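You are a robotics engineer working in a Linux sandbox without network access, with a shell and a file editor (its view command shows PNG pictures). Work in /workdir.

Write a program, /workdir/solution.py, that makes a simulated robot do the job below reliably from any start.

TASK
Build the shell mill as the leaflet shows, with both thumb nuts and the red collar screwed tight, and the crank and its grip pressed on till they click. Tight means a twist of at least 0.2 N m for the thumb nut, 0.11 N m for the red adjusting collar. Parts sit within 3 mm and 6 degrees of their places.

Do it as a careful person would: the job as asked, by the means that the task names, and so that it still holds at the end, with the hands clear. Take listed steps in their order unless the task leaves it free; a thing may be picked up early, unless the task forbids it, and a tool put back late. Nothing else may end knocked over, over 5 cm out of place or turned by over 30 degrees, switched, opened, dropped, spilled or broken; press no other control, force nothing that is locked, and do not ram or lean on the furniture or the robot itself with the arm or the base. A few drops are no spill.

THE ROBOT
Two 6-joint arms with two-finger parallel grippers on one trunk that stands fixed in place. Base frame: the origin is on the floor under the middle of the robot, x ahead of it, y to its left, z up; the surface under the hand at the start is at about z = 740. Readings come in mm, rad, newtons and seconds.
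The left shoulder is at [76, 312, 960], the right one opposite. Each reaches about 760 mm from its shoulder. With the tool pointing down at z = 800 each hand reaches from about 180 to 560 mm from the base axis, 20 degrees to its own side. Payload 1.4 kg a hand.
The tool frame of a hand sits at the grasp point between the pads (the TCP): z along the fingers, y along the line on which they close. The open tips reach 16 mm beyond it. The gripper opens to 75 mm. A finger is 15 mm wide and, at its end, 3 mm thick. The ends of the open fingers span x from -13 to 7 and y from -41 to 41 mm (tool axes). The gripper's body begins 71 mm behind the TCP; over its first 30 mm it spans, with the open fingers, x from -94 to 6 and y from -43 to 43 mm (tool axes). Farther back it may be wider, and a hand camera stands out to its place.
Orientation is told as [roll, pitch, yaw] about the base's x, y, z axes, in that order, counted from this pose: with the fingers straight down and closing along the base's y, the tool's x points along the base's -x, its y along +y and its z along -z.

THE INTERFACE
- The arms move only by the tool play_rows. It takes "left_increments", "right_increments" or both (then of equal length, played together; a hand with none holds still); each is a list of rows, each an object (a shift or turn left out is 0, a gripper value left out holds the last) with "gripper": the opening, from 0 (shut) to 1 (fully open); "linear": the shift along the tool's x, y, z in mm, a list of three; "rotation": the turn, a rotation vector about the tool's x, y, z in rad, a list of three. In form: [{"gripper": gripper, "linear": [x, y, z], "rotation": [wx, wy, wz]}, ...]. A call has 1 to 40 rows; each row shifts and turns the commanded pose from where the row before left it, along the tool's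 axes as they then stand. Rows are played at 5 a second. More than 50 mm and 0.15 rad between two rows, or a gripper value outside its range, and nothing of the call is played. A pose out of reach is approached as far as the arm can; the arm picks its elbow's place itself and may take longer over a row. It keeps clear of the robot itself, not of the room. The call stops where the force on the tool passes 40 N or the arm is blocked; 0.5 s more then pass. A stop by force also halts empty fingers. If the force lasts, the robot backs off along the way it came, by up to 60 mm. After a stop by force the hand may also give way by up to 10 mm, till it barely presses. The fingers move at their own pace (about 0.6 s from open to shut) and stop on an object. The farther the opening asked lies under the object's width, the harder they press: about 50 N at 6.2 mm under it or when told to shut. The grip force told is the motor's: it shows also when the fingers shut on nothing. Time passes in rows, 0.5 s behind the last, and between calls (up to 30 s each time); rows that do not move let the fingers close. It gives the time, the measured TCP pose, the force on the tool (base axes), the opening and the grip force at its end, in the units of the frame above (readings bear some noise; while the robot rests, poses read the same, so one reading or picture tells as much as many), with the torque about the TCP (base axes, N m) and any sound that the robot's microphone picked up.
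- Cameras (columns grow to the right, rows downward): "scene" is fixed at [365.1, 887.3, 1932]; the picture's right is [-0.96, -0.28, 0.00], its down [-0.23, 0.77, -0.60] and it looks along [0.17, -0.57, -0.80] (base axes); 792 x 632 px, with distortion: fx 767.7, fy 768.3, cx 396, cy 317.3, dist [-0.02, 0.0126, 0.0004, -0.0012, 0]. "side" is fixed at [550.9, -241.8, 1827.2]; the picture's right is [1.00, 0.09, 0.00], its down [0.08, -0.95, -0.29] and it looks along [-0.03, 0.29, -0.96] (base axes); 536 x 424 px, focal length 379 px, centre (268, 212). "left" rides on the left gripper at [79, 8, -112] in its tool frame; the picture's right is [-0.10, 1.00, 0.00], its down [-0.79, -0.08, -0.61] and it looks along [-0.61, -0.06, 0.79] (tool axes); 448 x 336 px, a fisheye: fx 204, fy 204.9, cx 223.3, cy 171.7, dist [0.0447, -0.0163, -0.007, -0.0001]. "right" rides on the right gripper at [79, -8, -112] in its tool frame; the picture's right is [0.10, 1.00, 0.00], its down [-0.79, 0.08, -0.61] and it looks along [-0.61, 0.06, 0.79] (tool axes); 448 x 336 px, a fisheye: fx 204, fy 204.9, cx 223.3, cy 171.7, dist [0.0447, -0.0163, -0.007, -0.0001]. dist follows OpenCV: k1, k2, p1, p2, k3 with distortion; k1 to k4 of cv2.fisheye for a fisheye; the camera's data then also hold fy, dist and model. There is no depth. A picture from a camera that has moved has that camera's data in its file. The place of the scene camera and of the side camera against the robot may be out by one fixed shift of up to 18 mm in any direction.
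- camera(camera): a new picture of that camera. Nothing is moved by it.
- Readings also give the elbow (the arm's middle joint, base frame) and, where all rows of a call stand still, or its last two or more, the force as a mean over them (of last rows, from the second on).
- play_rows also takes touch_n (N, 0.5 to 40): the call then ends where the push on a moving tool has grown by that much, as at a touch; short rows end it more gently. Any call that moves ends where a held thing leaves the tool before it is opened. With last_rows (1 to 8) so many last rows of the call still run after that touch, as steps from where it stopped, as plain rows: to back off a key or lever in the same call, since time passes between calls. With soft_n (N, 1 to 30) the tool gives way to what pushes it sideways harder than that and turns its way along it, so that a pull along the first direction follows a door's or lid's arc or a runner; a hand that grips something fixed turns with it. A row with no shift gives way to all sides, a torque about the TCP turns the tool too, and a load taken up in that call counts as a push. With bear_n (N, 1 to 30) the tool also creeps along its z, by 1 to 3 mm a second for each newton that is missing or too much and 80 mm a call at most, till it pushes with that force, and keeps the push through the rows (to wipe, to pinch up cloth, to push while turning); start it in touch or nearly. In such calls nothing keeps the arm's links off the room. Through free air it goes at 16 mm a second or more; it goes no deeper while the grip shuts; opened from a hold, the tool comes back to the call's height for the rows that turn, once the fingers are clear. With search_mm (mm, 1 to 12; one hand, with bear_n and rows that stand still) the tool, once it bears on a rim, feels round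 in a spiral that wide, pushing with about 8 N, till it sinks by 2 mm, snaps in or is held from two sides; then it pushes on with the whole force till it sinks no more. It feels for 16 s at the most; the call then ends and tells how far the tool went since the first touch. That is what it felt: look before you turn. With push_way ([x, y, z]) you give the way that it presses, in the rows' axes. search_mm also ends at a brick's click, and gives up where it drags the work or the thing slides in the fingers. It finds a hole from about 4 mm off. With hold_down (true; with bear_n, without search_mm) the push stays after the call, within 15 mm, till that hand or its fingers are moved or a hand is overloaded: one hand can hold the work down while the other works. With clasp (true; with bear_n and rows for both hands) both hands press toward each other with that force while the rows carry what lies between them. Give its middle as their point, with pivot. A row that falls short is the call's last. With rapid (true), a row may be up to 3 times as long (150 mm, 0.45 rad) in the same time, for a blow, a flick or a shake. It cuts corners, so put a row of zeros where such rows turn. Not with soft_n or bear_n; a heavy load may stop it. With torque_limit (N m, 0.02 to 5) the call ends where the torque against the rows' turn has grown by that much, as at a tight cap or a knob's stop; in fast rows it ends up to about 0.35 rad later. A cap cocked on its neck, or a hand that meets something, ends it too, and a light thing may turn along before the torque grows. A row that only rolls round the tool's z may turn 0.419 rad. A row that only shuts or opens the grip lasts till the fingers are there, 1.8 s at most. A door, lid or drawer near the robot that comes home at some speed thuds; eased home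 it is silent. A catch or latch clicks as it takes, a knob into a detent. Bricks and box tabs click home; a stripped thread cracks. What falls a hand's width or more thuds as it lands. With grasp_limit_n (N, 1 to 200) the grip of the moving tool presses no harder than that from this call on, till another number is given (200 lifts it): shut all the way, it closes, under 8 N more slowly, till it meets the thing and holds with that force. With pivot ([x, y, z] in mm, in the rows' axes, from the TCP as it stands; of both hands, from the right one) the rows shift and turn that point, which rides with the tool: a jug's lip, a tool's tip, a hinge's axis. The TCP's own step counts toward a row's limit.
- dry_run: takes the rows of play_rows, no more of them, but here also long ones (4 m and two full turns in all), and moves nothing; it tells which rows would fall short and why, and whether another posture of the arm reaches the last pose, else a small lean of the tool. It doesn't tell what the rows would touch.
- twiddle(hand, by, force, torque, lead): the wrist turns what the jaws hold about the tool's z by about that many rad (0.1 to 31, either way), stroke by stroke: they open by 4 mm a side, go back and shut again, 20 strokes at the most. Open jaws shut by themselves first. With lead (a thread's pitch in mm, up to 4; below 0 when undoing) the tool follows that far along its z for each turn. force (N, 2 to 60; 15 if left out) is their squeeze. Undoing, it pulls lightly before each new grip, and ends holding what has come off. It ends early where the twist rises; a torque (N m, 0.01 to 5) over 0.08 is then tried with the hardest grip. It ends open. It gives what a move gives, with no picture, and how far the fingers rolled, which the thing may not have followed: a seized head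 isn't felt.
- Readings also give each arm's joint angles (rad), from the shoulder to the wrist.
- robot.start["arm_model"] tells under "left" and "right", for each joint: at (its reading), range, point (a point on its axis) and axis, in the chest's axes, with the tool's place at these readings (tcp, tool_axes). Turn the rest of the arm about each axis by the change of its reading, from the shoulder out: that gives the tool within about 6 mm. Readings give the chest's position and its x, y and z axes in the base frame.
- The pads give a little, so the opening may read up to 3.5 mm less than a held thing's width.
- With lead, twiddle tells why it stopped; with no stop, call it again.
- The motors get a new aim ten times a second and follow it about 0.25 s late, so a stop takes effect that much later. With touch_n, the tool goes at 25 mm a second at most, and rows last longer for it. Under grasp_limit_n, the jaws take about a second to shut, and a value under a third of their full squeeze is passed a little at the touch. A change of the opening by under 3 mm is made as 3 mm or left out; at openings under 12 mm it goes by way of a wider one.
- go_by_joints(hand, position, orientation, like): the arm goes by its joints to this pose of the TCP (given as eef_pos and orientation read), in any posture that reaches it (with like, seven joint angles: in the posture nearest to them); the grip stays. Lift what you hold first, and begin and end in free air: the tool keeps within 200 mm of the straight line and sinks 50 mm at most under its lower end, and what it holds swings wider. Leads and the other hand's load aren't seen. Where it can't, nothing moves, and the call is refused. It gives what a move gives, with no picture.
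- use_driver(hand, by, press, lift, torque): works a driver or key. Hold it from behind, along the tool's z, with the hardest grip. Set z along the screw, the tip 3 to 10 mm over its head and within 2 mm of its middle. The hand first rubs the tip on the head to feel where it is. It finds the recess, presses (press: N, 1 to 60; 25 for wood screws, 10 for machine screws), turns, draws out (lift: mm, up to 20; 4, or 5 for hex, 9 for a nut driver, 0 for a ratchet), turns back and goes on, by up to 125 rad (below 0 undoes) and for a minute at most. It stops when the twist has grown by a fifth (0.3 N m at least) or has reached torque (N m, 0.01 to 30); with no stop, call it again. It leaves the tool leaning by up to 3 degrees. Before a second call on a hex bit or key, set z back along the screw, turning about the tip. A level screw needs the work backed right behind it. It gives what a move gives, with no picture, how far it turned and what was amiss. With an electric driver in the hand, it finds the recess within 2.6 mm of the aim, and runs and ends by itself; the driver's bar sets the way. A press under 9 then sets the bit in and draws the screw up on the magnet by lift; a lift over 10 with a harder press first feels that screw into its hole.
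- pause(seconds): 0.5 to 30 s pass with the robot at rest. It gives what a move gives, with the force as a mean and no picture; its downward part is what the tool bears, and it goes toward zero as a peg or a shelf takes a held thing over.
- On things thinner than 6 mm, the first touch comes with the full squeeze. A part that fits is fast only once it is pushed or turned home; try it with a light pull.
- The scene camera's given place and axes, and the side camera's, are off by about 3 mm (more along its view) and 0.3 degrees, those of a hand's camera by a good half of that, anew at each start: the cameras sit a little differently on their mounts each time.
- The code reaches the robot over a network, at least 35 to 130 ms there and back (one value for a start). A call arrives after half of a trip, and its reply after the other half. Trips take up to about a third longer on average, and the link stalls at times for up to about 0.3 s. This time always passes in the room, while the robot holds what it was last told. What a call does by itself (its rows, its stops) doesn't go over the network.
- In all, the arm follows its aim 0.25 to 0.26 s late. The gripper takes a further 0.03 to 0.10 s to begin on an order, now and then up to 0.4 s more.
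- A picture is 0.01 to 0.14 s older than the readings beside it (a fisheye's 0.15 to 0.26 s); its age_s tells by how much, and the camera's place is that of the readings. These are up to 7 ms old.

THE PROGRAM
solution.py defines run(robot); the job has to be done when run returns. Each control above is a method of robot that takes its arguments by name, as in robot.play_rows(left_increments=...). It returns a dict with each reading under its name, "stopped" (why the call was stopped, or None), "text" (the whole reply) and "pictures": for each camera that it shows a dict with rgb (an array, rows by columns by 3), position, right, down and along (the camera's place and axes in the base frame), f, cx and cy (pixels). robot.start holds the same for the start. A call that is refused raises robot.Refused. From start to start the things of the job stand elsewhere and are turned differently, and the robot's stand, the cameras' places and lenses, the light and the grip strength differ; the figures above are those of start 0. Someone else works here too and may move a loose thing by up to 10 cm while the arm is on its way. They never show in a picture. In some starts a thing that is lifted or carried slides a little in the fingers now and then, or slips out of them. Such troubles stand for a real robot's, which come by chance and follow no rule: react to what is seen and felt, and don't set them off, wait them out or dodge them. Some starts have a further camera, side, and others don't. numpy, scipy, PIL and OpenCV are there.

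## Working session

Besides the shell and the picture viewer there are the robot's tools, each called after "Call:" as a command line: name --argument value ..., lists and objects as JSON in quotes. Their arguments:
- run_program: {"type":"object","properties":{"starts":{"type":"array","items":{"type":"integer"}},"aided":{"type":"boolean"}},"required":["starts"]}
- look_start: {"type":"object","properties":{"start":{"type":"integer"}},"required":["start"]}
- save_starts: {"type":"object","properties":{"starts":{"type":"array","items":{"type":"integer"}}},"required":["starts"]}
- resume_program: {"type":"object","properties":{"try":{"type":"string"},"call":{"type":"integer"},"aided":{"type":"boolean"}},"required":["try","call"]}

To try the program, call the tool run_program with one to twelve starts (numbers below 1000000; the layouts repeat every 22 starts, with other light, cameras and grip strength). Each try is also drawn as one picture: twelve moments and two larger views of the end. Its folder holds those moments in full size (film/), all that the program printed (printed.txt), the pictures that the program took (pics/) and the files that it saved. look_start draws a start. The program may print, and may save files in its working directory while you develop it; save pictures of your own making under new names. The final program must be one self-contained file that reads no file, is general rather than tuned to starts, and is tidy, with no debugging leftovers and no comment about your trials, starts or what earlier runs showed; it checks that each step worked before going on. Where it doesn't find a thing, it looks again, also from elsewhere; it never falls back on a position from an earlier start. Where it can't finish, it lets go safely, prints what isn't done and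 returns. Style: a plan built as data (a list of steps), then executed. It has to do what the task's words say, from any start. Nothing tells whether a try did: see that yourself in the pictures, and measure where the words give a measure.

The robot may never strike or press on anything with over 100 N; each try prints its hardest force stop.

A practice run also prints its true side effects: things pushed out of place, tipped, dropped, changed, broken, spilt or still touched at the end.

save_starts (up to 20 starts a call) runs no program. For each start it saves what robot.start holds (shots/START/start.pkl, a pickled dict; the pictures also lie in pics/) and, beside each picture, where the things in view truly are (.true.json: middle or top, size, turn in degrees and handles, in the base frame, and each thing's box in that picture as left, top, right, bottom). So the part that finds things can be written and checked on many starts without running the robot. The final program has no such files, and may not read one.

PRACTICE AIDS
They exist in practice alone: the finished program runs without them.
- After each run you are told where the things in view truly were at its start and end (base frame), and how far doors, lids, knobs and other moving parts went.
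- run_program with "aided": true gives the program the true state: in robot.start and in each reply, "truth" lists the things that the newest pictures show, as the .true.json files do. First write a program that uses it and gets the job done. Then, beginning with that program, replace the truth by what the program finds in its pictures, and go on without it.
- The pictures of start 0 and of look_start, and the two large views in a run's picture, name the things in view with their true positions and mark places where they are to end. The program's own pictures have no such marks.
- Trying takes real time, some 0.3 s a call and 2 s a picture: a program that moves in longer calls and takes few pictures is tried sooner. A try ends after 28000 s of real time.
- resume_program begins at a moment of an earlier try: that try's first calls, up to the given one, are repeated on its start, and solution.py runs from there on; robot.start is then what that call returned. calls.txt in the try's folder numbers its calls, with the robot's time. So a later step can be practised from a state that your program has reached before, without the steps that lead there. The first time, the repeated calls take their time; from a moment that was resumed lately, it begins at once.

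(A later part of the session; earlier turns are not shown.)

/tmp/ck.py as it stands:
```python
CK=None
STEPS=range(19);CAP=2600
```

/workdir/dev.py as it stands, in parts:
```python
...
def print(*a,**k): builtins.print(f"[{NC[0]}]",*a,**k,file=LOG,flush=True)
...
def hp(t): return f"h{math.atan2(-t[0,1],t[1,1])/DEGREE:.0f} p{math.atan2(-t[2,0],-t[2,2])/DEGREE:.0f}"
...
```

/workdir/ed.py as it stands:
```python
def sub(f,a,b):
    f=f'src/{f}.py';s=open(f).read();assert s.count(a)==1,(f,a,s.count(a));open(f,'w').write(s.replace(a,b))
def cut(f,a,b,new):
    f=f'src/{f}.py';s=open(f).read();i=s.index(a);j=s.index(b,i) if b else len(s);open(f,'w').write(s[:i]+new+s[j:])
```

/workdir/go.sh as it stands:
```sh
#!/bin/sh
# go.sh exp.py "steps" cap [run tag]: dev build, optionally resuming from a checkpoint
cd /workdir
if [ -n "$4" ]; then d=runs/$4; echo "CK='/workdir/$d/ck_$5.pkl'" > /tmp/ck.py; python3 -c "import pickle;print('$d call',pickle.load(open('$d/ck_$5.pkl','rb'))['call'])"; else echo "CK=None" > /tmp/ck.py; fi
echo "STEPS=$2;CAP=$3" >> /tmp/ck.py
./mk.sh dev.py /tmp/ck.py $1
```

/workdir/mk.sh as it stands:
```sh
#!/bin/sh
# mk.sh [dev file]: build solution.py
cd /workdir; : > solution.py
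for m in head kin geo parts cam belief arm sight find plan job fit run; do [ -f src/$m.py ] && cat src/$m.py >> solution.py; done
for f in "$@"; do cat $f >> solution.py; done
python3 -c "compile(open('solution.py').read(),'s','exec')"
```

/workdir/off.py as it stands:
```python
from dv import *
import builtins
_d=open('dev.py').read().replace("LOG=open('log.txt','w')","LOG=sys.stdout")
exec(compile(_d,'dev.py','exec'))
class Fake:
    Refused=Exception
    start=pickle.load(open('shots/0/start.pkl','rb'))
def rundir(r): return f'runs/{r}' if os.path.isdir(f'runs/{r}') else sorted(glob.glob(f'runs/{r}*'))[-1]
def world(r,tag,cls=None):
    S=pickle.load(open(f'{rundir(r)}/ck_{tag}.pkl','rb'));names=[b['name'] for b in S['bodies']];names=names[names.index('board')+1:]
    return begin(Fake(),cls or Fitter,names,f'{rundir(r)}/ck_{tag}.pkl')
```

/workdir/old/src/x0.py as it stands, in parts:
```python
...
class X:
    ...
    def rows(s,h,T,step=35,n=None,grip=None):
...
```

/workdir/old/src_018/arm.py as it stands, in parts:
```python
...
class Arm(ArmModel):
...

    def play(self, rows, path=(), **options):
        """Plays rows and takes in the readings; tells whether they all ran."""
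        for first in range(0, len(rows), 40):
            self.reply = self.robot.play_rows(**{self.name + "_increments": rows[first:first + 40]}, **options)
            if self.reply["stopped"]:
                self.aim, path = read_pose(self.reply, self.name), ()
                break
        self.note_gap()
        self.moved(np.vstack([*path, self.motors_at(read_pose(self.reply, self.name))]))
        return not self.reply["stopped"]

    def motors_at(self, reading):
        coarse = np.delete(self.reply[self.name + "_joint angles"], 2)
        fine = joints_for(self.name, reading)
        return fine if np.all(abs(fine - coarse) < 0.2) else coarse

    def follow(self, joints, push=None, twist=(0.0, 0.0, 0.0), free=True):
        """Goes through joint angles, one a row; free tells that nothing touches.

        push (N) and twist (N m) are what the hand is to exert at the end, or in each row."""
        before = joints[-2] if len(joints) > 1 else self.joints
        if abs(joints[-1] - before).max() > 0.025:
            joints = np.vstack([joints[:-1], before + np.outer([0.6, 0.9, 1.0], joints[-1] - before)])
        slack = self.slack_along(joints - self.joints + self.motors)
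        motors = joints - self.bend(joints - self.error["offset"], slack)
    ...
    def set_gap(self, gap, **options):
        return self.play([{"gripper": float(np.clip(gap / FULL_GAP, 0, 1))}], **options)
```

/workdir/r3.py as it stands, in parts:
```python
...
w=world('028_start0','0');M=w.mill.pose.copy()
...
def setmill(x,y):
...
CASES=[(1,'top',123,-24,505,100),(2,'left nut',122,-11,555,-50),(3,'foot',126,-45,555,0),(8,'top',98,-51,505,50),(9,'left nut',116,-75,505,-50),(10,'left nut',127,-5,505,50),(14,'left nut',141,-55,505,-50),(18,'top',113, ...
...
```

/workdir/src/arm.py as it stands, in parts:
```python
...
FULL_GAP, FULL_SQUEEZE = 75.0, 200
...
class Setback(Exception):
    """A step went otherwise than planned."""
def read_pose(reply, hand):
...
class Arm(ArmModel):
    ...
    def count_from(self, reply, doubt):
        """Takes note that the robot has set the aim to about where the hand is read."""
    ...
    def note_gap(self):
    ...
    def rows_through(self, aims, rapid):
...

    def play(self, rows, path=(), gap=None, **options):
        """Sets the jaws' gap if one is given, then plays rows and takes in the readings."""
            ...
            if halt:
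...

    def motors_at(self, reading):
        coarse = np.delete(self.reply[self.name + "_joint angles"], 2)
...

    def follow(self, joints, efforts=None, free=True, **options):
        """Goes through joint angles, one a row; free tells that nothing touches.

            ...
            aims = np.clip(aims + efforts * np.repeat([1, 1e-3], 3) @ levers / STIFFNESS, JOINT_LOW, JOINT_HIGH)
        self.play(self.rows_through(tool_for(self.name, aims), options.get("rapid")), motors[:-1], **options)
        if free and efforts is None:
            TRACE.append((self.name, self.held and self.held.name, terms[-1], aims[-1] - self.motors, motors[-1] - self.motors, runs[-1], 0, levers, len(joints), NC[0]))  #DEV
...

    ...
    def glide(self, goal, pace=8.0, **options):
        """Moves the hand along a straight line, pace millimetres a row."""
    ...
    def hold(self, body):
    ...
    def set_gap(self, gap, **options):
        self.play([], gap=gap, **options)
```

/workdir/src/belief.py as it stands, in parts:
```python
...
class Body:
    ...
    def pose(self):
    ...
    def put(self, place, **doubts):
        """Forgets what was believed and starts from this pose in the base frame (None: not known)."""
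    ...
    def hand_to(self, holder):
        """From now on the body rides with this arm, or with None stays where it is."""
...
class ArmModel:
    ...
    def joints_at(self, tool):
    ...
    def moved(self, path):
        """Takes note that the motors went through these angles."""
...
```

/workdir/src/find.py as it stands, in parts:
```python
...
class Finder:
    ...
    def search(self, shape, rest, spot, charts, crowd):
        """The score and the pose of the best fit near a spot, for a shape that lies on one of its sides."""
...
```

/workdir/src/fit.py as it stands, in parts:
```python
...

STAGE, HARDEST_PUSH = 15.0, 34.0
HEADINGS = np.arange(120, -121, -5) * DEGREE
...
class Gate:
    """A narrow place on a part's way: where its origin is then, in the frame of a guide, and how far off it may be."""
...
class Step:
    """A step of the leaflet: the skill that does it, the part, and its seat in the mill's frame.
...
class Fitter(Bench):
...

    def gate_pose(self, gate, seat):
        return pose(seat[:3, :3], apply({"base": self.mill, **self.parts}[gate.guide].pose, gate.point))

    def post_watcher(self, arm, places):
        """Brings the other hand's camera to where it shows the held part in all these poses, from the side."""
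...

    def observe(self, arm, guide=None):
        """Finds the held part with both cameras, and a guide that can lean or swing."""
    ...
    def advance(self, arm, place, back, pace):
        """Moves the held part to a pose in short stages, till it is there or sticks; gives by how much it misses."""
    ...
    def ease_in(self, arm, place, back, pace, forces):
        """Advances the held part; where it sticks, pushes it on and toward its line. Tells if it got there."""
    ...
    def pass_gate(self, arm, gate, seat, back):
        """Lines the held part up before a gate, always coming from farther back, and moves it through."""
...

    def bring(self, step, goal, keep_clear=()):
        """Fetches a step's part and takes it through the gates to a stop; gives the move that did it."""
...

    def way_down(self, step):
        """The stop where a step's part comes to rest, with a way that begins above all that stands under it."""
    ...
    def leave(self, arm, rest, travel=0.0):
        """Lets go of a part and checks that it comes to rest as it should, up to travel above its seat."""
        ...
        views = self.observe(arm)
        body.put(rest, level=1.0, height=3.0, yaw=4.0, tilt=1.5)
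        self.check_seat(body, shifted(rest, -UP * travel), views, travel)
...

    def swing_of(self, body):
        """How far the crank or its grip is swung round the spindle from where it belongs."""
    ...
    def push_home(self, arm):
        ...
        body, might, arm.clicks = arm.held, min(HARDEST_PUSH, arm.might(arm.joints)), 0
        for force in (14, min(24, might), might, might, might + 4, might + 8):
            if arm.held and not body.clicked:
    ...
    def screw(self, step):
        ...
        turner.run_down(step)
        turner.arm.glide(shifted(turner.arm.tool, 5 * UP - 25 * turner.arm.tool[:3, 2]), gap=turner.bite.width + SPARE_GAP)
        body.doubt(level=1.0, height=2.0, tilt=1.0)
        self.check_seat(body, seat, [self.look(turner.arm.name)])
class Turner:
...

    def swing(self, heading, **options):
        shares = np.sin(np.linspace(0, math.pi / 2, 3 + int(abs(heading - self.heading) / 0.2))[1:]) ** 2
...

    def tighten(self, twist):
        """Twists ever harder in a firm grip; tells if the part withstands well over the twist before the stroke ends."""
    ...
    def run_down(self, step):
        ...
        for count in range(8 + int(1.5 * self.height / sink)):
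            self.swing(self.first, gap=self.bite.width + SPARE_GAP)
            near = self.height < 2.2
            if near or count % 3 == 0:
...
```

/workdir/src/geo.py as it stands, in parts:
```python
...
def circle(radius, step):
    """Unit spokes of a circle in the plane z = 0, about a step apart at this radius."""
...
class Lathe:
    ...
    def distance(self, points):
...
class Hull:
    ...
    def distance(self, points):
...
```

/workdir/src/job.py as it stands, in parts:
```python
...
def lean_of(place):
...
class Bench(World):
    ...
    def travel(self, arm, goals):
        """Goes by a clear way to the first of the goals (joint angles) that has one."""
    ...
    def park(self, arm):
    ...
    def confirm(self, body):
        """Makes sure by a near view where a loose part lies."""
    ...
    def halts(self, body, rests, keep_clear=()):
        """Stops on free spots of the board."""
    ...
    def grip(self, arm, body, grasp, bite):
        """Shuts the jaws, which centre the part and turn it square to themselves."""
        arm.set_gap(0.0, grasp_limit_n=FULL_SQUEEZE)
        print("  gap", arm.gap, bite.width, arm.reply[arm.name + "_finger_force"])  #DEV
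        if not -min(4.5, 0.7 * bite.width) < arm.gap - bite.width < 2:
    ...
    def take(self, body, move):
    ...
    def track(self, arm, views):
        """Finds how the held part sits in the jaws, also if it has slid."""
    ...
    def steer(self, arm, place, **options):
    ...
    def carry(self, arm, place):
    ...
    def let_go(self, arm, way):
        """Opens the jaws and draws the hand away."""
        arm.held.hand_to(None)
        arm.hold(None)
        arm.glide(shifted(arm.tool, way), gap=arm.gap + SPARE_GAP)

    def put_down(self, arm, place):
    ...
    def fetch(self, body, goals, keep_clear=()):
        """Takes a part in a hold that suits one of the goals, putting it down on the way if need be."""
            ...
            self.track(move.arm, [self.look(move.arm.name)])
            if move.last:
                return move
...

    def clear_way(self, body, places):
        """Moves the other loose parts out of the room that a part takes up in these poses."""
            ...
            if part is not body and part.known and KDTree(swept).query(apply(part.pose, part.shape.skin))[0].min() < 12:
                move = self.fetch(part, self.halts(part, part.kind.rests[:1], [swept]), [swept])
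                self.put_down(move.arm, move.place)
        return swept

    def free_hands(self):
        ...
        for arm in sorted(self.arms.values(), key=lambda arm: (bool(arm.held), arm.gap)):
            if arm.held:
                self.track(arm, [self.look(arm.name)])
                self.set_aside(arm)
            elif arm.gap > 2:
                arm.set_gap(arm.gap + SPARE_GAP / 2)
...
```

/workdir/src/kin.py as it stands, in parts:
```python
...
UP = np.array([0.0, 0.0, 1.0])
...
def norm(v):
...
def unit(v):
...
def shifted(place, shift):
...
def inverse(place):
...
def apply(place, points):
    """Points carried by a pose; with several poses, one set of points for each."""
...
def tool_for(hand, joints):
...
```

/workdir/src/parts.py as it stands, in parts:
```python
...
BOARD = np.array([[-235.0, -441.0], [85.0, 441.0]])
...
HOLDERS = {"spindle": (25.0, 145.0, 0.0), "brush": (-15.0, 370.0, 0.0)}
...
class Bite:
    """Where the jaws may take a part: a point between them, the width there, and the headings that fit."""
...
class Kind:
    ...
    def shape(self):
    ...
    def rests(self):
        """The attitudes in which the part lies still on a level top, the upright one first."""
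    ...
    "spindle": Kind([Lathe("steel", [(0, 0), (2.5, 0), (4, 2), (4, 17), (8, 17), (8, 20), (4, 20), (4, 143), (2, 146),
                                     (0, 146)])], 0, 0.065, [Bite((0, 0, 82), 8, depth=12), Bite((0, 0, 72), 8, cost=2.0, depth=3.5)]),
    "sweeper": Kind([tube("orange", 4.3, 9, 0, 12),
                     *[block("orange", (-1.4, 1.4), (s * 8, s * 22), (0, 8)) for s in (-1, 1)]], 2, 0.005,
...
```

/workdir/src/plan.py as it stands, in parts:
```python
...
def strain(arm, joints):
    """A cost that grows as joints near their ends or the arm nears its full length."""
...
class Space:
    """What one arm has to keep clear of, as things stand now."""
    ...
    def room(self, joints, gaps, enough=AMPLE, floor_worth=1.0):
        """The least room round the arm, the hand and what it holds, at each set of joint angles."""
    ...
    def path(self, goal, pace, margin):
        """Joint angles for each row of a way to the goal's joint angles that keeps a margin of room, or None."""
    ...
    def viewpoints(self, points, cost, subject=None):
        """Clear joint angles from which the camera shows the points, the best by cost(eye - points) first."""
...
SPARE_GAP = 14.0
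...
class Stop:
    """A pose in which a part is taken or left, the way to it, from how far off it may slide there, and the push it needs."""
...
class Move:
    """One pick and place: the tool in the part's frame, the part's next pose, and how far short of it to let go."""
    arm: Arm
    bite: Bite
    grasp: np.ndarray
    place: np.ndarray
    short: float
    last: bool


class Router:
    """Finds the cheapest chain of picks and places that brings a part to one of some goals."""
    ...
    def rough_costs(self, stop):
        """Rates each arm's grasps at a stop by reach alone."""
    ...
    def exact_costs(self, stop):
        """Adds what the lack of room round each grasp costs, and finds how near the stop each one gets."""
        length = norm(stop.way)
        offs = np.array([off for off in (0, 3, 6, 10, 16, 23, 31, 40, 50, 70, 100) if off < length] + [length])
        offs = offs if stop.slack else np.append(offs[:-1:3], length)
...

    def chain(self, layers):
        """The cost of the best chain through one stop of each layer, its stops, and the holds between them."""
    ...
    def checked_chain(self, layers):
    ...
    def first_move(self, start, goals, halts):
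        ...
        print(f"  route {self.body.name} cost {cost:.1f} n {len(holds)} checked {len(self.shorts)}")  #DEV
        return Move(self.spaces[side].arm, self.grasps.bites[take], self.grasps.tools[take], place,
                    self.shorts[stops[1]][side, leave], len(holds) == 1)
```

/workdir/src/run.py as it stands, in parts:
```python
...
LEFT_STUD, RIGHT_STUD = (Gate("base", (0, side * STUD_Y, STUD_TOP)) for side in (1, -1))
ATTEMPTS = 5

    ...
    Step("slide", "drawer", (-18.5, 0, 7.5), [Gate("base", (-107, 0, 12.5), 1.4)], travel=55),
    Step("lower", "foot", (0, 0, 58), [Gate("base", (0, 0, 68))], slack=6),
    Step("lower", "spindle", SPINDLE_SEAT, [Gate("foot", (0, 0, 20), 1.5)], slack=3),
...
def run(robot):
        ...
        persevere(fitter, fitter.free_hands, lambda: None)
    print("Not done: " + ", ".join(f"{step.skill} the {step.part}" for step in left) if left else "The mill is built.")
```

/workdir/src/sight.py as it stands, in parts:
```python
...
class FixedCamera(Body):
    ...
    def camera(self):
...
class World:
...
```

```bash
cd /workdir && cat > /tmp/e.py <<'E'
import sys;sys.path.insert(0,'/workdir')
from ed import *
cut('arm','    def play(self, rows, path=(), gap=None','    def motors_at','''    def play(self, rows, path=(), **options):
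        """Plays rows and takes in the readings; gives the reason if the rows were cut short."""
        for first in range(0, len(rows), 40):
            reply = self.reply = self.world.robot.play_rows(**{self.name + "_increments": rows[first:first + 40]}, **options)
            self.clicks += bool(re.search("heard.*(snap|click)", reply["text"]))
            halt = reply["stopped"] or next((line for line in reply["text"].splitlines() if "out of reach" in line), None)
            if halt:
                self.count_from(reply, 2.5)
                if reply["stopped"]:
                    self.world.other(self).count_from(reply, 0.3)
                break
        self.note_gap()
        self.moved(np.vstack([*(() if halt else path), self.motors_at(read_pose(reply, self.name))]))
        return halt

    def check_hold(self):
        body, gap = self.held, self.holding_gap
        if body and self.gap < 0.7 * gap:
            body.put(None)
            self.hold(None)
            self.set_gap(gap + 5)
            raise Setback(f"the {body.name} has slipped out of the jaws")

''')
sub('arm','''        self.play(self.rows_through(tool_for(self.name, aims), options.get("rapid")), motors[:-1], **options)
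''','''        halt = self.play(self.rows_through(tool_for(self.name, aims), options.get("rapid")), motors[:-1], **options)
        self.check_hold()
        if halt:
            raise Setback(halt)
''')
sub('arm','''        self.play([], gap=gap, **options)''','''        self.play([{"gripper": float(np.clip(gap / FULL_GAP, 0, 1))}], **options)''')
sub('job','''        arm.glide(shifted(arm.tool, way), gap=arm.gap + SPARE_GAP)
''','''        goal = shifted(arm.tool, way)
        arm.set_gap(arm.gap + SPARE_GAP)
        arm.glide(goal)
''')
sub('job','''        arm.held.hand_to(None)
        arm.hold(None)
''','''        if arm.held:
            arm.held.hand_to(None)
            arm.hold(None)
''')
sub('fit','''        turner.arm.glide(shifted(turner.arm.tool, 5 * UP - 25 * turner.arm.tool[:3, 2]), gap=turner.bite.width + SPARE_GAP)
''','''        self.let_go(turner.arm, 5 * UP - 25 * turner.arm.tool[:3, 2])
''')
cut('fit','    def swing(self, heading','    def tighten','''    def swing(self, heading, hump=0.0, **options):
        shares = np.sin(np.linspace(0, math.pi / 2, 3 + int(abs(heading - self.heading) / 0.2))[1:]) ** 2
        headings, self.heading = self.heading + (heading - self.heading) * shares, heading
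        tools = self.body.pose @ self.bite.tools(headings, np.full_like(headings, self.pitch))
        self.arm.follow(self.arm.joints_at(shifted(tools, np.outer(shares < 1, UP * hump))), rapid=True, **options)

    def reach_round(self, heading):
        """Opens the jaws and swings them round the part to a new heading."""
        self.arm.set_gap(self.bite.width + SPARE_GAP)
        self.swing(heading, hump=4.0)
        if norm((self.arm.tool - self.body.pose @ self.bite.tools(heading, self.pitch))[:3, 3]) > 6:
            raise Setback(f"the hand is caught on its way round the {self.body.name}")

    def turns_freely(self, pieces):
        """Makes a stroke in a light grip; ends it where the part resists or slips between the jaws."""
        self.arm.set_gap(0.0, grasp_limit_n=10)
        for index, heading in enumerate(np.linspace(self.heading, self.last, pieces + 1)[1:]):
            gap = self.arm.gap
            self.swing(heading, free=False)
            print("   piece", self.twist, self.arm.gap, (self.arm.tool - self.body.pose @ self.bite.tools(heading, self.pitch))[:3, 3])  #DEV
            if self.twist > 0.2 or (index and abs(self.arm.gap - gap) > 0.45):
                return False
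        return True

''')
sub('fit','''        arm.set_gap(0.0, grasp_limit_n=FULL_SQUEEZE)
        start, effort''','''        self.reach_round(0.7 * self.first + 0.3 * self.last)
        arm.set_gap(0.0, grasp_limit_n=FULL_SQUEEZE)
        start, effort''')
sub('fit','''            self.swing(self.first, gap=self.bite.width + SPARE_GAP)
''','''            self.reach_round(self.first)
''')
sub('fit','body.put(rest, level=1.0, height=3.0,','body.put(rest, level=1.0, height=1.5 + travel / 5,')
sub('fit','(14, min(24, might), might, might, might + 4, might + 8)','(*np.minimum((14, 24, 28, 31, 34, 34), might), might + 4, might + 8)')
sub('run','ATTEMPTS = 5','ATTEMPTS = 8')

# towing
sub('parts','''[Bite((0, 0, 82), 8, depth=12), Bite((0, 0, 72), 8, cost=2.0, depth=3.5)]),''','''
                    [Bite((0, 0, 82), 8, depth=12), Bite((0, 0, 72), 8, cost=2.0, depth=3.5),
                     Bite((0, 0, 131), 8, cost=1.5, depth=10)]),''')
sub('parts','(0, 146)])], 0, 0.065, \n','(0, 146)])], 0, 0.065,\n')
sub('plan','(0, 3, 6, 10, 16, 23, 31, 40, 50, 70, 100) if off','(0, 3, 6, 10, 16, 23, 31, 40, *range(50, 400, 12)) if off')
sub('plan','''    """One pick and place: the tool in the part's frame, the part's next pose, and how far short of it to let go."""
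    arm: Arm
    bite: Bite
    grasp: np.ndarray
    place: np.ndarray
    short: float
    last: bool
''','''    """One pick and place: the tool in the part's frame, the next stop, the pose there, and how far short to let go."""
    arm: Arm
    bite: Bite
    grasp: np.ndarray
    stop: Stop
    place: np.ndarray
    short: float
''')
sub('plan','''self.grasps.tools[take], place,
                    self.shorts[stops[1]][side, leave], len(holds) == 1)''','''self.grasps.tools[take], stops[1], place,
                    self.shorts[stops[1]][side, leave])''')
sub('job','if move.last:','if move.stop in goals:')
sub('plan','''    def chain(self, layers):''','''    def hardship(self, place):
        """What the best grasp costs that lifts the part from a pose."""
        stop = Stop(place, UP * 32)
        self.rough_costs(stop)
        self.exact_costs(stop)
        return self.tables[stop].min()

    def chain(self, layers):''')
sub('job','''                move = self.fetch(part, self.halts(part, part.kind.rests[:1], [swept]), [swept])
                self.put_down(move.arm, move.place)
''','''                self.move_to_free_spot(part, [swept])
''')
sub('job','''    def clear_way(self''','''    def move_to_free_spot(self, body, keep_clear=()):
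        move = self.fetch(body, self.halts(body, body.kind.rests[:1], keep_clear), keep_clear)
        self.put_down(move.arm, move.place)

    def clear_way(self''')
cut('fit','    def post_watcher','    def observe','''    def post_watcher(self, arm, places, rise=0.45):
        """Brings the other hand's camera to where it shows the held part in all these poses, from the side."""
        body, watcher = arm.held, self.other(arm)
        if watcher.gap > 5:
            watcher.set_gap(0.0)
        ahead = unit((body.middle - arm.camera[:3, 3]) * [1, 1, 0])
        points = apply(places, [*body.shape.skin[::1 + len(body.shape.skin) // 10], *circle(1, 1)]).reshape(-1, 3)
        space = Space(self, watcher, other_joints=[arm.joints, *arm.joints_at(places @ inverse(body.local))])
        self.travel(watcher, space.viewpoints(points, lambda offsets: norm(offsets) / 90 + 3 * (
            unit(offsets * [1, 1, 0]) @ ahead) ** 2 + 4.5 * rise * abs(unit(offsets)[:, 2] - rise))[:6])

''')
cut('fit','    def bring(self','    def way_down','''    def insert(self, arm, gates, place, way, short=0.0):
        """Takes the held part along a way and through its gates to a pose, or till it is a little short of that."""
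        body, back, entry, first = arm.held, unit(way), shifted(place, way), self.gate_pose(gates[0], place)
        self.carry(arm, shifted(entry, UP * 25 * (1 - back[2])))
        self.post_watcher(arm, np.array([shifted(first, 8 * back), first, shifted(place, back * short)]))
        self.observe(arm, gates[0].guide)
        try:
            for gate in gates:
                self.pass_gate(arm, gate, place, back)
            if not self.guides[gates[-1].guide].fitted:
                place = shifted(place, np.cross(back, np.cross((self.gate_pose(gates[-1], place) - first)[:3, 3], back)))
            self.ease_in(arm, shifted(place, back * short), back, 5.0, (2.5, 2.5, 4.0))
            print("  lowered", (inverse(self.mill.pose) @ body.pose)[:3, 3], "short", short)  #DEV
            if (body.pose - place)[:3, 3] @ back > short + 6:
                raise Setback(f"the {body.name} sticks short of its place")
        except Setback:
            if arm.held:
                self.advance(arm, entry, -back, 6.0)
            raise

    def bring(self, step, goal, keep_clear=()):
        """Fetches a step's part and takes it through the gates to a stop; gives the move that did it."""
        move = self.fetch(self.parts[step.part], [goal], keep_clear)
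        self.insert(move.arm, step.gates, move.place, goal.way, move.short)
        return move

''')
sub('fit','''    def gate_pose(self, gate, seat):
        return pose(seat[:3, :3], apply({"base": self.mill, **self.parts}[gate.guide].pose, gate.point))
''','''    def gate_pose(self, gate, seat):
        return pose(seat[:3, :3], apply(self.parts.get(gate.guide, self.mill).pose, gate.point))
''')
sub('fit','''            if not self.guides[gates[-1].guide].fitted:
                place = shifted(place, np.cross(back, np.cross((self.gate_pose(gates[-1], place) - first)[:3, 3], back)))
''','''            if self.parts.get(gates[0].guide, self.mill).still:
                place = shifted(place, (self.gate_pose(gates[0], place) - first)[:3, 3])
''')
sub('fit','''    def swing_of(self''','''    def stow(self, arm):
        """Stands the held spindle or brush back in its holder."""
        body, spot = arm.held, HOLDERS[arm.held.name]
        places = self.mill.pose @ pose(position=spot) @ body.kind.likenesses
        joints = arm.joints_at(places @ inverse(body.local))
        costs = strain(arm, joints) + strain(arm, arm.joints_at(shifted(places, UP * 40) @ inverse(body.local)))
        tried = np.isfinite(costs)
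        self.park(self.other(arm))
        costs[tried] += abs(joints[tried, 4] - 1.57) - Space(self, arm, [body]).room(joints[tried], arm.gap + SPARE_GAP) / 4
        self.insert(arm, [Gate("base", spot + UP * 18, 1.5)], places[costs.argmin()], UP * 40)
        self.leave(arm, places[costs.argmin()])
        body.fitted = False

    def set_aside(self, arm):
        if arm.held.name in HOLDERS and lean_of(arm.held.pose) < 30 and self.setbacks < 5:
            self.stow(arm)
        else:
            super().set_aside(arm)

    def lanes(self, body):
        """Stops for the spindle in the bore of a part, whose ways tow the part along the table to where it is easy to take."""
        router, skin = Router(self, body), apply(body.pose, body.shape.skin)
        hook = pose(position=apply(body.pose, UP * max(body.shape.skin[:, 2].max() - 13, 3)))
        lanes, radius = [], norm(body.shape.skin[:, :2]).max()
        for x, y in itertools.product(BOARD[1, 0] + radius + np.array([10, 35]), (-240, -200, -160, 160, 200, 240)):
            way = (apply(self.mill.pose, [x, y, 0]) - hook[:3, 3]) * [1, 1, 0]
            swept = (skin + np.linspace(0.1, 1, 20)[:, None, None] * way).reshape(-1, 3)
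            if router.spaces[0].tree.query(swept)[0].min() > 6 and self.open_air(swept + 12 * UP).min() > 0:
                lanes.append(Stop(hook, way, cost=router.hardship(shifted(body.pose, way)) + norm(way) / 100))
        return lanes

    def tow(self, body, lanes):
        """Puts the spindle's tip in the bore of a part and draws the part out from behind the mill."""
        move = self.fetch(self.parts["spindle"], lanes)
        arm, entry = move.arm, shifted(move.place, UP * 30)
        self.carry(arm, entry)
        self.post_watcher(arm, np.array([entry, shifted(entry, -UP * 15)]), rise=0.9)
        self.observe(arm, body.name)
        gate, depth = Gate(body.name, UP * body.shape.skin[:, 2].max(), 1.2), (move.place - body.pose)[2, 3]
        self.insert(arm, [gate], pose(entry[:3, :3], apply(body.pose, UP * depth)), UP * 30)
        self.park(self.other(arm))
        goal = shifted(arm.held.pose, move.stop.way)
        body.put(shifted(body.pose, move.stop.way), level=3.0, yaw=20.0, tilt=0.3, height=0.3)
        self.steer(arm, goal, pace=6.0, free=False)
        print("  towed", (arm.held.pose - goal)[:3, 3])  #DEV
        self.steer(arm, shifted(arm.held.pose, UP * 30), pace=4.0)
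        self.track(arm, [self.look(arm.name)])
        self.stow(arm)

    def gather(self, step):
        """Brings the parts that lie behind the mill within reach while it is still bare."""
        self.parts[step.part].fitted = False
        for body in self.things:
            x, y, _ = apply(inverse(self.mill.pose), body.middle)
            if x > BOARD[1, 0] and abs(y) < SHADOW:
                self.confirm(body)
                hardship = Router(self, body).hardship(body.pose)
                bored = body.shape.distance(np.outer(np.linspace(8, 40, 9), UP)).min() > 4
                lanes = self.lanes(body) if hardship > 2.0 and bored and lean_of(body.pose) < 8 else []
                print("  gather", body.name, round(hardship, 1), [(lane.way.round(), round(lane.cost, 1)) for lane in lanes])  #DEV
                if lanes:
                    self.tow(body, lanes)
                    self.confirm(body)
                self.move_to_free_spot(body)

    def swing_of(self''')
sub('fit','STAGE, HARDEST_PUSH = 15.0, 34.0','STAGE, HARDEST_PUSH, SHADOW = 15.0, 34.0, 150.0')
sub('run','''    Step("lower", "foot",''','''    Step("gather", "spindle", HOLDERS["spindle"], [Gate("base", HOLDERS["spindle"] + UP * 18)]),
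    Step("lower", "foot",''')
sub('run','f"{step.skill} the {step.part}"','f"{step.skill} ({step.part})"')
E
python3 /tmp/e.py && cat > r5.py <<'E'
from r3 import *
sp=w.parts['spindle'];import dv
dv.print=lambda *a:None
for L,n,x,y,mx,my in CASES+[(11,'foot',96,135,555,0),(11,'foot',96,135,505,-50)]:
    b=w.parts[n];b.put(M@pose(position=(x,y,-9)));out=[]
    for dx in (-20,10,40):
        setmill(mx+dx,my);t=time.time()
        h=Router(w,b).hardship(b.pose);lanes=w.lanes(b)
        R=Router(w,sp);st=Stop(sp.pose,UP*32)
        c,stops,holds=R.checked_chain([[st],lanes])
        if c<np.inf:
            side,fam=divmod(holds[0],len(R.tables[st])//2)
            k,l=(np.where(R.grasps.family==fam,R.costs[s][side],np.inf).argmin() for s in stops)
            out.append(f"{h:.1f} {'LR'[side]}{R.grasps.bites[k].point[2]} {c:.1f} {hp(sp.pose@R.grasps.tools[k])}>{hp(stops[1].place@R.grasps.tools[l])} {stops[1].way[:2].round()} {time.time()-t:.0f}s")
        else: out.append(f'{h:.1f} FAIL {[round(l.cost,1) for l in lanes]}')
    builtins.print(L,n,*out,sep=' | ');b.put(None)
E
time python3 r5.py
```

```text
1 | top | 1.9 R82 6.0 h30 p70>h70 p70 [  10. -136.] 4s | inf L82 6.5 h-10 p55>h-60 p55 [  8. 184.] 5s | inf L82 6.8 h-10 p65>h-60 p65 [  8. 184.] 4s
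2 | left nut | inf R82 5.9 h20 p55>h60 p55 [ -13. -149.] 3s | inf R82 5.9 h20 p65>h60 p65 [ -13. -149.] 2s | inf R82 6.7 h20 p70>h50 p70 [ -13. -149.] 2s
3 | foot | inf R82 5.8 h20 p70>h70 p70 [   6. -115.] 2s | inf R82 5.9 h20 p70>h60 p70 [   6. -115.] 2s | inf R82 6.3 h20 p70>h50 p70 [ -19. -115.] 1s
8 | top | 2.3 R82 5.4 h20 p60>h70 p60 [   9. -109.] 4s | inf R82 5.4 h20 p65>h70 p65 [   9. -109.] 3s | inf R82 5.8 h20 p70>h70 p70 [   9. -109.] 2s
9 | left nut | 0.2 R82 5.1 h20 p40>h70 p40 [ -7. -85.] 3s | 0.9 R82 5.2 h20 p45>h60 p45 [ -7. -85.] 3s | inf R82 5.3 h20 p55>h60 p55 [ -7. -85.] 2s
10 | left nut | 1.7 R82 5.9 h20 p60>h70 p60 [   7. -155.] 3s | inf R82 6.0 h20 p70>h70 p70 [   7. -155.] 3s | inf R82 6.3 h20 p70>h60 p70 [ -18. -155.] 2s
14 | left nut | 0.1 R82 5.4 h20 p50>h70 p50 [  -7. -105.] 3s | 0.7 R82 5.5 h20 p55>h60 p55 [  -7. -105.] 2s | inf R82 5.5 h20 p65>h60 p65 [  -7. -105.] 2s
18 | top | inf L82 6.1 h-20 p65>h-70 p65 [ 18. 157.] 3s | inf R82 6.1 h20 p70>h60 p70 [  -5. -163.] 2s | inf R82 9.0 h10 p80>h60 p80 [  -5. -163.] 4s
21 | foot | inf R82 5.9 h20 p70>h70 p70 [   7. -157.] 3s | inf L82 6.9 h-10 p70>h-70 p70 [  5. 163.] 4s | inf FAIL [2.4, 2.0, 1.6, 2.2, 2.0, 2.4, 2.7, 3.5, inf, 2.8, 2.1, 2.5]
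6 | top | 0.8 L82 5.1 h-20 p60>h-70 p60 [10. 70.] 3s | inf L82 5.6 h-20 p65>h-70 p65 [10. 70.] 3s | inf L82 6.2 h-20 p70>h-60 p70 [ 10. 110.] 2s
11 | foot | 2.1 L82 5.2 h-20 p60>h-70 p60 [10. 65.] 3s | inf L82 6.1 h-20 p60>h-60 p60 [ 10. 105.] 3s | inf L82 6.5 h-20 p70>h-60 p70 [ 10. 105.] 2s
11 | foot | 2.1 L82 5.0 h-20 p45>h-80 p45 [10. 25.] 3s | 2.1 L82 5.3 h-20 p60>h-80 p60 [10. 25.] 3s | 2.5 L82 5.1 h-20 p60>h-70 p60 [10. 65.] 3s
real	1m43.371s
user	2m53.198s
sys	0m0.277s
```

```bash
cd /workdir && cat > /tmp/e.py <<'E'
import sys;sys.path.insert(0,'/workdir')
from ed import *
cut('fit','    def gather(self','    def swing_of','''    def is_hidden(self, body):
        x, y, _ = apply(inverse(self.mill.pose), body.middle)
        return x > BOARD[1, 0] and abs(y) < SHADOW

    def gather(self, step):
        """Brings the parts that lie behind the mill within reach while it is still bare."""
        self.parts[step.part].fitted = False
        for body in filter(self.is_hidden, self.things):
            self.confirm(body)
            hard = Router(self, body).hardship(body.pose) > 1.5
            bored = body.shape.distance(np.outer(np.linspace(8, 40, 9), UP)).min() > 4 and lean_of(body.pose) < 8
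            lanes = self.lanes(body) if hard and bored else []
            print("  gather", body.name, hard, [(lane.way[:2].round(), round(lane.cost, 1)) for lane in lanes])  #DEV
            if lanes:
                self.tow(body, lanes)
                self.confirm(body)
            else:
                self.move_to_free_spot(body)
            if self.is_hidden(body):
                raise Setback(f"the {body.name} still lies behind the mill")

''')
sub('fit','15.0, 34.0, 150.0','15.0, 34.0, 145.0')
E
python3 /tmp/e.py && ./go.sh exp6.py "range(2)" 900
```

```text
(no output)
```

Call:
run_program --starts '[2,18,21,10]' --aided true

```text
start 2: the program ran to its end; ended at 391 s after 236 calls; force stops 0; side effects: none; picture: runs/029_start2/film.png
truly, at the start (base frame, mm): meal drawer middle [626.0, -214.0, 771.0], turned 1.0 degrees; brass foot bush middle [437.0, -92.0, 759.0], turned 62.0 degrees; mill spindle middle [580.0, 95.0, 822.0], turned -90.0 degrees; orange sweeper middle [326.0, -206.0, 755.0], turned -23.0 degrees; cone burr middle [370.0, 160.0, 761.0], turned 105.0 degrees; feed worm middle [375.0, -460.0, 761.0], turned -72.0 degrees; burr housing middle [424.0, 349.0, 765.0], turned -26.0 degrees; ring burr middle [471.0, -437.0, 762.0], turned -160.0 degrees; green hopper middle [656.0, -415.0, 766.0], turned -5.0 degrees; finger guard middle [625.0, 366.0, 756.0], turned 135.0 degrees; mill bridge middle [573.0, 164.0, 759.0], turned 22.0 degrees; white top bush middle [413.0, 2.0, 760.0], turned -150.0 degrees; burr brush middle [540.0, 320.0, 794.0], turned -90.0 degrees; thumb nut middle [677.0, -61.0, 747.0], turned 81.0 degrees; thumb nut middle [334.0, 9.0, 756.0], turned -54.0 degrees; red adjusting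 collar middle [341.0, 242.0, 760.0], turned -33.0 degrees
truly, at the end (base frame, mm): meal drawer middle [534.0, -49.0, 779.0], turned -90.0 degrees; brass foot bush middle [400.0, -173.0, 759.0], turned 54.0 degrees; mill spindle middle [580.0, 95.0, 822.0], turned -120.0 degrees; orange sweeper middle [326.0, -206.0, 755.0], turned -23.0 degrees; cone burr middle [370.0, 160.0, 761.0], turned 105.0 degrees; feed worm middle [375.0, -460.0, 761.0], turned -72.0 degrees; burr housing middle [424.0, 349.0, 765.0], turned -26.0 degrees; ring burr middle [471.0, -437.0, 762.0], turned -160.0 degrees; green hopper middle [657.0, -415.0, 766.0], turned -5.0 degrees; finger guard middle [625.0, 366.0, 756.0], turned 135.0 degrees; mill bridge middle [573.0, 164.0, 759.0], turned 22.0 degrees; white top bush middle [368.0, -300.0, 760.0], turned 170.0 degrees; burr brush middle [540.0, 320.0, 794.0], turned -90.0 degrees; thumb nut middle [659.0, -206.0, 747.0], turned 74.0 degrees; thumb nut middle [334.0, 9.0, 756.0], turned -54.0 degrees; red adjusting collar middle [341.0, 242.0, 760.0], turned -32.0 degrees

start 18: the program ran to its end; ended at 492 s after 257 calls; force stops 0; side effects: none; picture: runs/029_start18/film.png
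truly, at the start (base frame, mm): meal drawer middle [589.0, -192.0, 771.0], turned 94.0 degrees; brass foot bush middle [301.0, 152.0, 750.0], turned -97.0 degrees; mill spindle middle [580.0, 145.0, 822.0], turned -90.0 degrees; orange sweeper middle [359.0, -268.0, 755.0], turned 17.0 degrees; cone burr middle [451.0, 434.0, 761.0], turned -151.0 degrees; feed worm middle [306.0, -263.0, 752.0], turned 173.0 degrees; burr housing middle [615.0, 333.0, 765.0], turned 110.0 degrees; ring burr middle [364.0, -398.0, 762.0], turned 156.0 degrees; green hopper middle [528.0, -406.0, 769.0], turned -66.0 degrees; finger guard middle [338.0, 245.0, 756.0], turned -108.0 degrees; mill bridge middle [505.0, 260.0, 759.0], turned -90.0 degrees; white top bush middle [668.0, 3.0, 751.0], turned 67.0 degrees; burr brush middle [540.0, 370.0, 794.0], turned -90.0 degrees; thumb nut middle [357.0, -37.0, 756.0], turned 111.0 degrees; thumb nut middle [410.0, -17.0, 756.0], turned -41.0 degrees; red adjusting collar middle [604.0, 208.0, 760.0], turned -88.0 degrees
truly, at the end (base frame, mm): meal drawer middle [534.0, 1.0, 779.0], turned -90.0 degrees; brass foot bush middle [301.0, 152.0, 750.0], turned -97.0 degrees; mill spindle middle [580.0, 145.0, 822.0], turned -101.0 degrees; orange sweeper middle [359.0, -268.0, 755.0], turned 17.0 degrees; cone burr middle [451.0, 434.0, 761.0], turned -151.0 degrees; feed worm middle [306.0, -263.0, 752.0], turned 173.0 degrees; burr housing middle [615.0, 333.0, 765.0], turned 110.0 degrees; ring burr middle [364.0, -398.0, 762.0], turned 156.0 degrees; green hopper middle [528.0, -406.0, 769.0], turned -66.0 degrees; finger guard middle [338.0, 245.0, 756.0], turned -108.0 degrees; mill bridge middle [505.0, 260.0, 759.0],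 turned -90.0 degrees; white top bush middle [659.0, -158.0, 751.0], turned 73.0 degrees; burr brush middle [540.0, 370.0, 794.0], turned -90.0 degrees; thumb nut middle [357.0, -37.0, 756.0], turned 111.0 degrees; thumb nut middle [479.0, 148.0, 756.0], turned -15.0 degrees; red adjusting collar middle [604.0, 208.0, 760.0], turned -88.0 degrees

start 21: the program ran to its end; ended at 382 s after 202 calls; force stops 0; side effects: none; picture: runs/029_start21/film.png
truly, at the start (base frame, mm): meal drawer middle [616.0, -127.0, 771.0], turned 124.0 degrees; brass foot bush middle [655.0, 47.0, 750.0], turned -91.0 degrees; mill spindle middle [580.0, 195.0, 822.0], turned -90.0 degrees; orange sweeper middle [360.0, -115.0, 755.0], turned -40.0 degrees; cone burr middle [458.0, 248.0, 761.0], turned 92.0 degrees; feed worm middle [400.0, -318.0, 761.0], turned 156.0 degrees; burr housing middle [590.0, 310.0, 765.0], turned -90.0 degrees; ring burr middle [315.0, -262.0, 761.0], turned 51.0 degrees; green hopper middle [599.0, -338.0, 769.0], turned -142.0 degrees; finger guard middle [500.0, 358.0, 756.0], turned 103.0 degrees; mill bridge middle [466.0, 502.0, 757.0], turned 30.0 degrees; white top bush middle [423.0, -9.0, 760.0], turned 74.0 degrees; burr brush middle [540.0, 420.0, 794.0], turned -90.0 degrees; thumb nut middle [402.0, 141.0, 756.0], turned -84.0 degrees; thumb nut middle [326.0, 215.0, 756.0], turned 153.0 degrees; red adjusting collar middle [314.0, 297.0, 758.0], turned 87.0 degrees
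truly, at the end (base frame, mm): meal drawer middle [534.0, 49.0, 779.0], turned -90.0 degrees; brass foot bush middle [655.0, 47.0, 750.0], turned -91.0 degrees; mill spindle middle [580.0, 195.0, 822.0], turned -90.0 degrees; orange sweeper middle [360.0, -115.0, 755.0], turned -40.0 degrees; cone burr middle [458.0, 248.0, 761.0], turned 92.0 degrees; feed worm middle [400.0, -318.0, 761.0], turned 156.0 degrees; burr housing middle [590.0, 310.0, 765.0], turned -90.0 degrees; ring burr middle [314.0, -262.0, 761.0], turned 51.0 degrees; green hopper middle [599.0, -338.0, 769.0], turned -142.0 degrees; finger guard middle [500.0, 358.0, 756.0], turned 103.0 degrees; mill bridge middle [466.0, 502.0, 757.0], turned 30.0 degrees; white top bush middle [470.0, -299.0, 760.0], turned 36.0 degrees; burr brush middle [540.0, 420.0, 794.0], turned -90.0 degrees; thumb nut middle [402.0, 141.0, 756.0], turned -84.0 degrees; thumb nut middle [326.0, 215.0, 756.0], turned 153.0 degrees; red adjusting collar middle [314.0, 297.0, 758.0], turned 87.0 degrees

start 10: the program ran to its end; ended at 427 s after 221 calls; force stops 0; side effects: none; picture: runs/029_start10/film.png
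truly, at the start (base frame, mm): meal drawer middle [500.0, -130.0, 771.0], turned -90.0 degrees; brass foot bush middle [376.0, -12.0, 759.0], turned 48.0 degrees; mill spindle middle [530.0, 195.0, 822.0], turned -90.0 degrees; orange sweeper middle [589.0, -135.0, 755.0], turned -100.0 degrees; cone burr middle [522.0, 506.0, 757.0], turned 34.0 degrees; feed worm middle [545.0, -301.0, 761.0], turned -77.0 degrees; burr housing middle [540.0, 310.0, 765.0], turned -90.0 degrees; ring burr middle [309.0, -242.0, 762.0], turned -167.0 degrees; green hopper middle [442.0, -326.0, 769.0], turned -98.0 degrees; finger guard middle [298.0, 380.0, 756.0], turned -23.0 degrees; mill bridge middle [455.0, 310.0, 759.0], turned -90.0 degrees; white top bush middle [338.0, 244.0, 760.0], turned -34.0 degrees; burr brush middle [490.0, 420.0, 794.0], turned -90.0 degrees; thumb nut middle [632.0, 45.0, 747.0], turned 125.0 degrees; thumb nut middle [262.0, 19.0, 751.0], turned -107.0 degrees; red adjusting collar middle [381.0, 460.0, 760.0], turned 76.0 degrees
truly, at the end (base frame, mm): meal drawer middle [484.0, 49.0, 779.0], turned -90.0 degrees; brass foot bush middle [290.0, 297.0, 759.0], turned 92.0 degrees; mill spindle middle [533.0, 192.0, 822.0], turned -91.0 degrees; orange sweeper middle [589.0, -135.0, 755.0], turned -100.0 degrees; cone burr middle [522.0, 506.0, 757.0], turned 34.0 degrees; feed worm middle [545.0, -301.0, 761.0], turned -77.0 degrees; burr housing middle [540.0, 310.0, 765.0], turned -90.0 degrees; ring burr middle [309.0, -242.0, 762.0], turned -167.0 degrees; green hopper middle [442.0, -326.0, 769.0], turned -98.0 degrees; finger guard middle [298.0, 380.0, 756.0], turned -23.0 degrees; mill bridge middle [455.0, 310.0, 759.0],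 turned -90.0 degrees; white top bush middle [338.0, 244.0, 760.0], turned -34.0 degrees; burr brush middle [490.0, 420.0, 794.0], turned -90.0 degrees; thumb nut middle [634.0, -106.0, 747.0], turned 128.0 degrees; thumb nut middle [262.0, 19.0, 751.0], turned -106.0 degrees; red adjusting collar middle [381.0, 460.0, 760.0], turned 76.0 degrees
```

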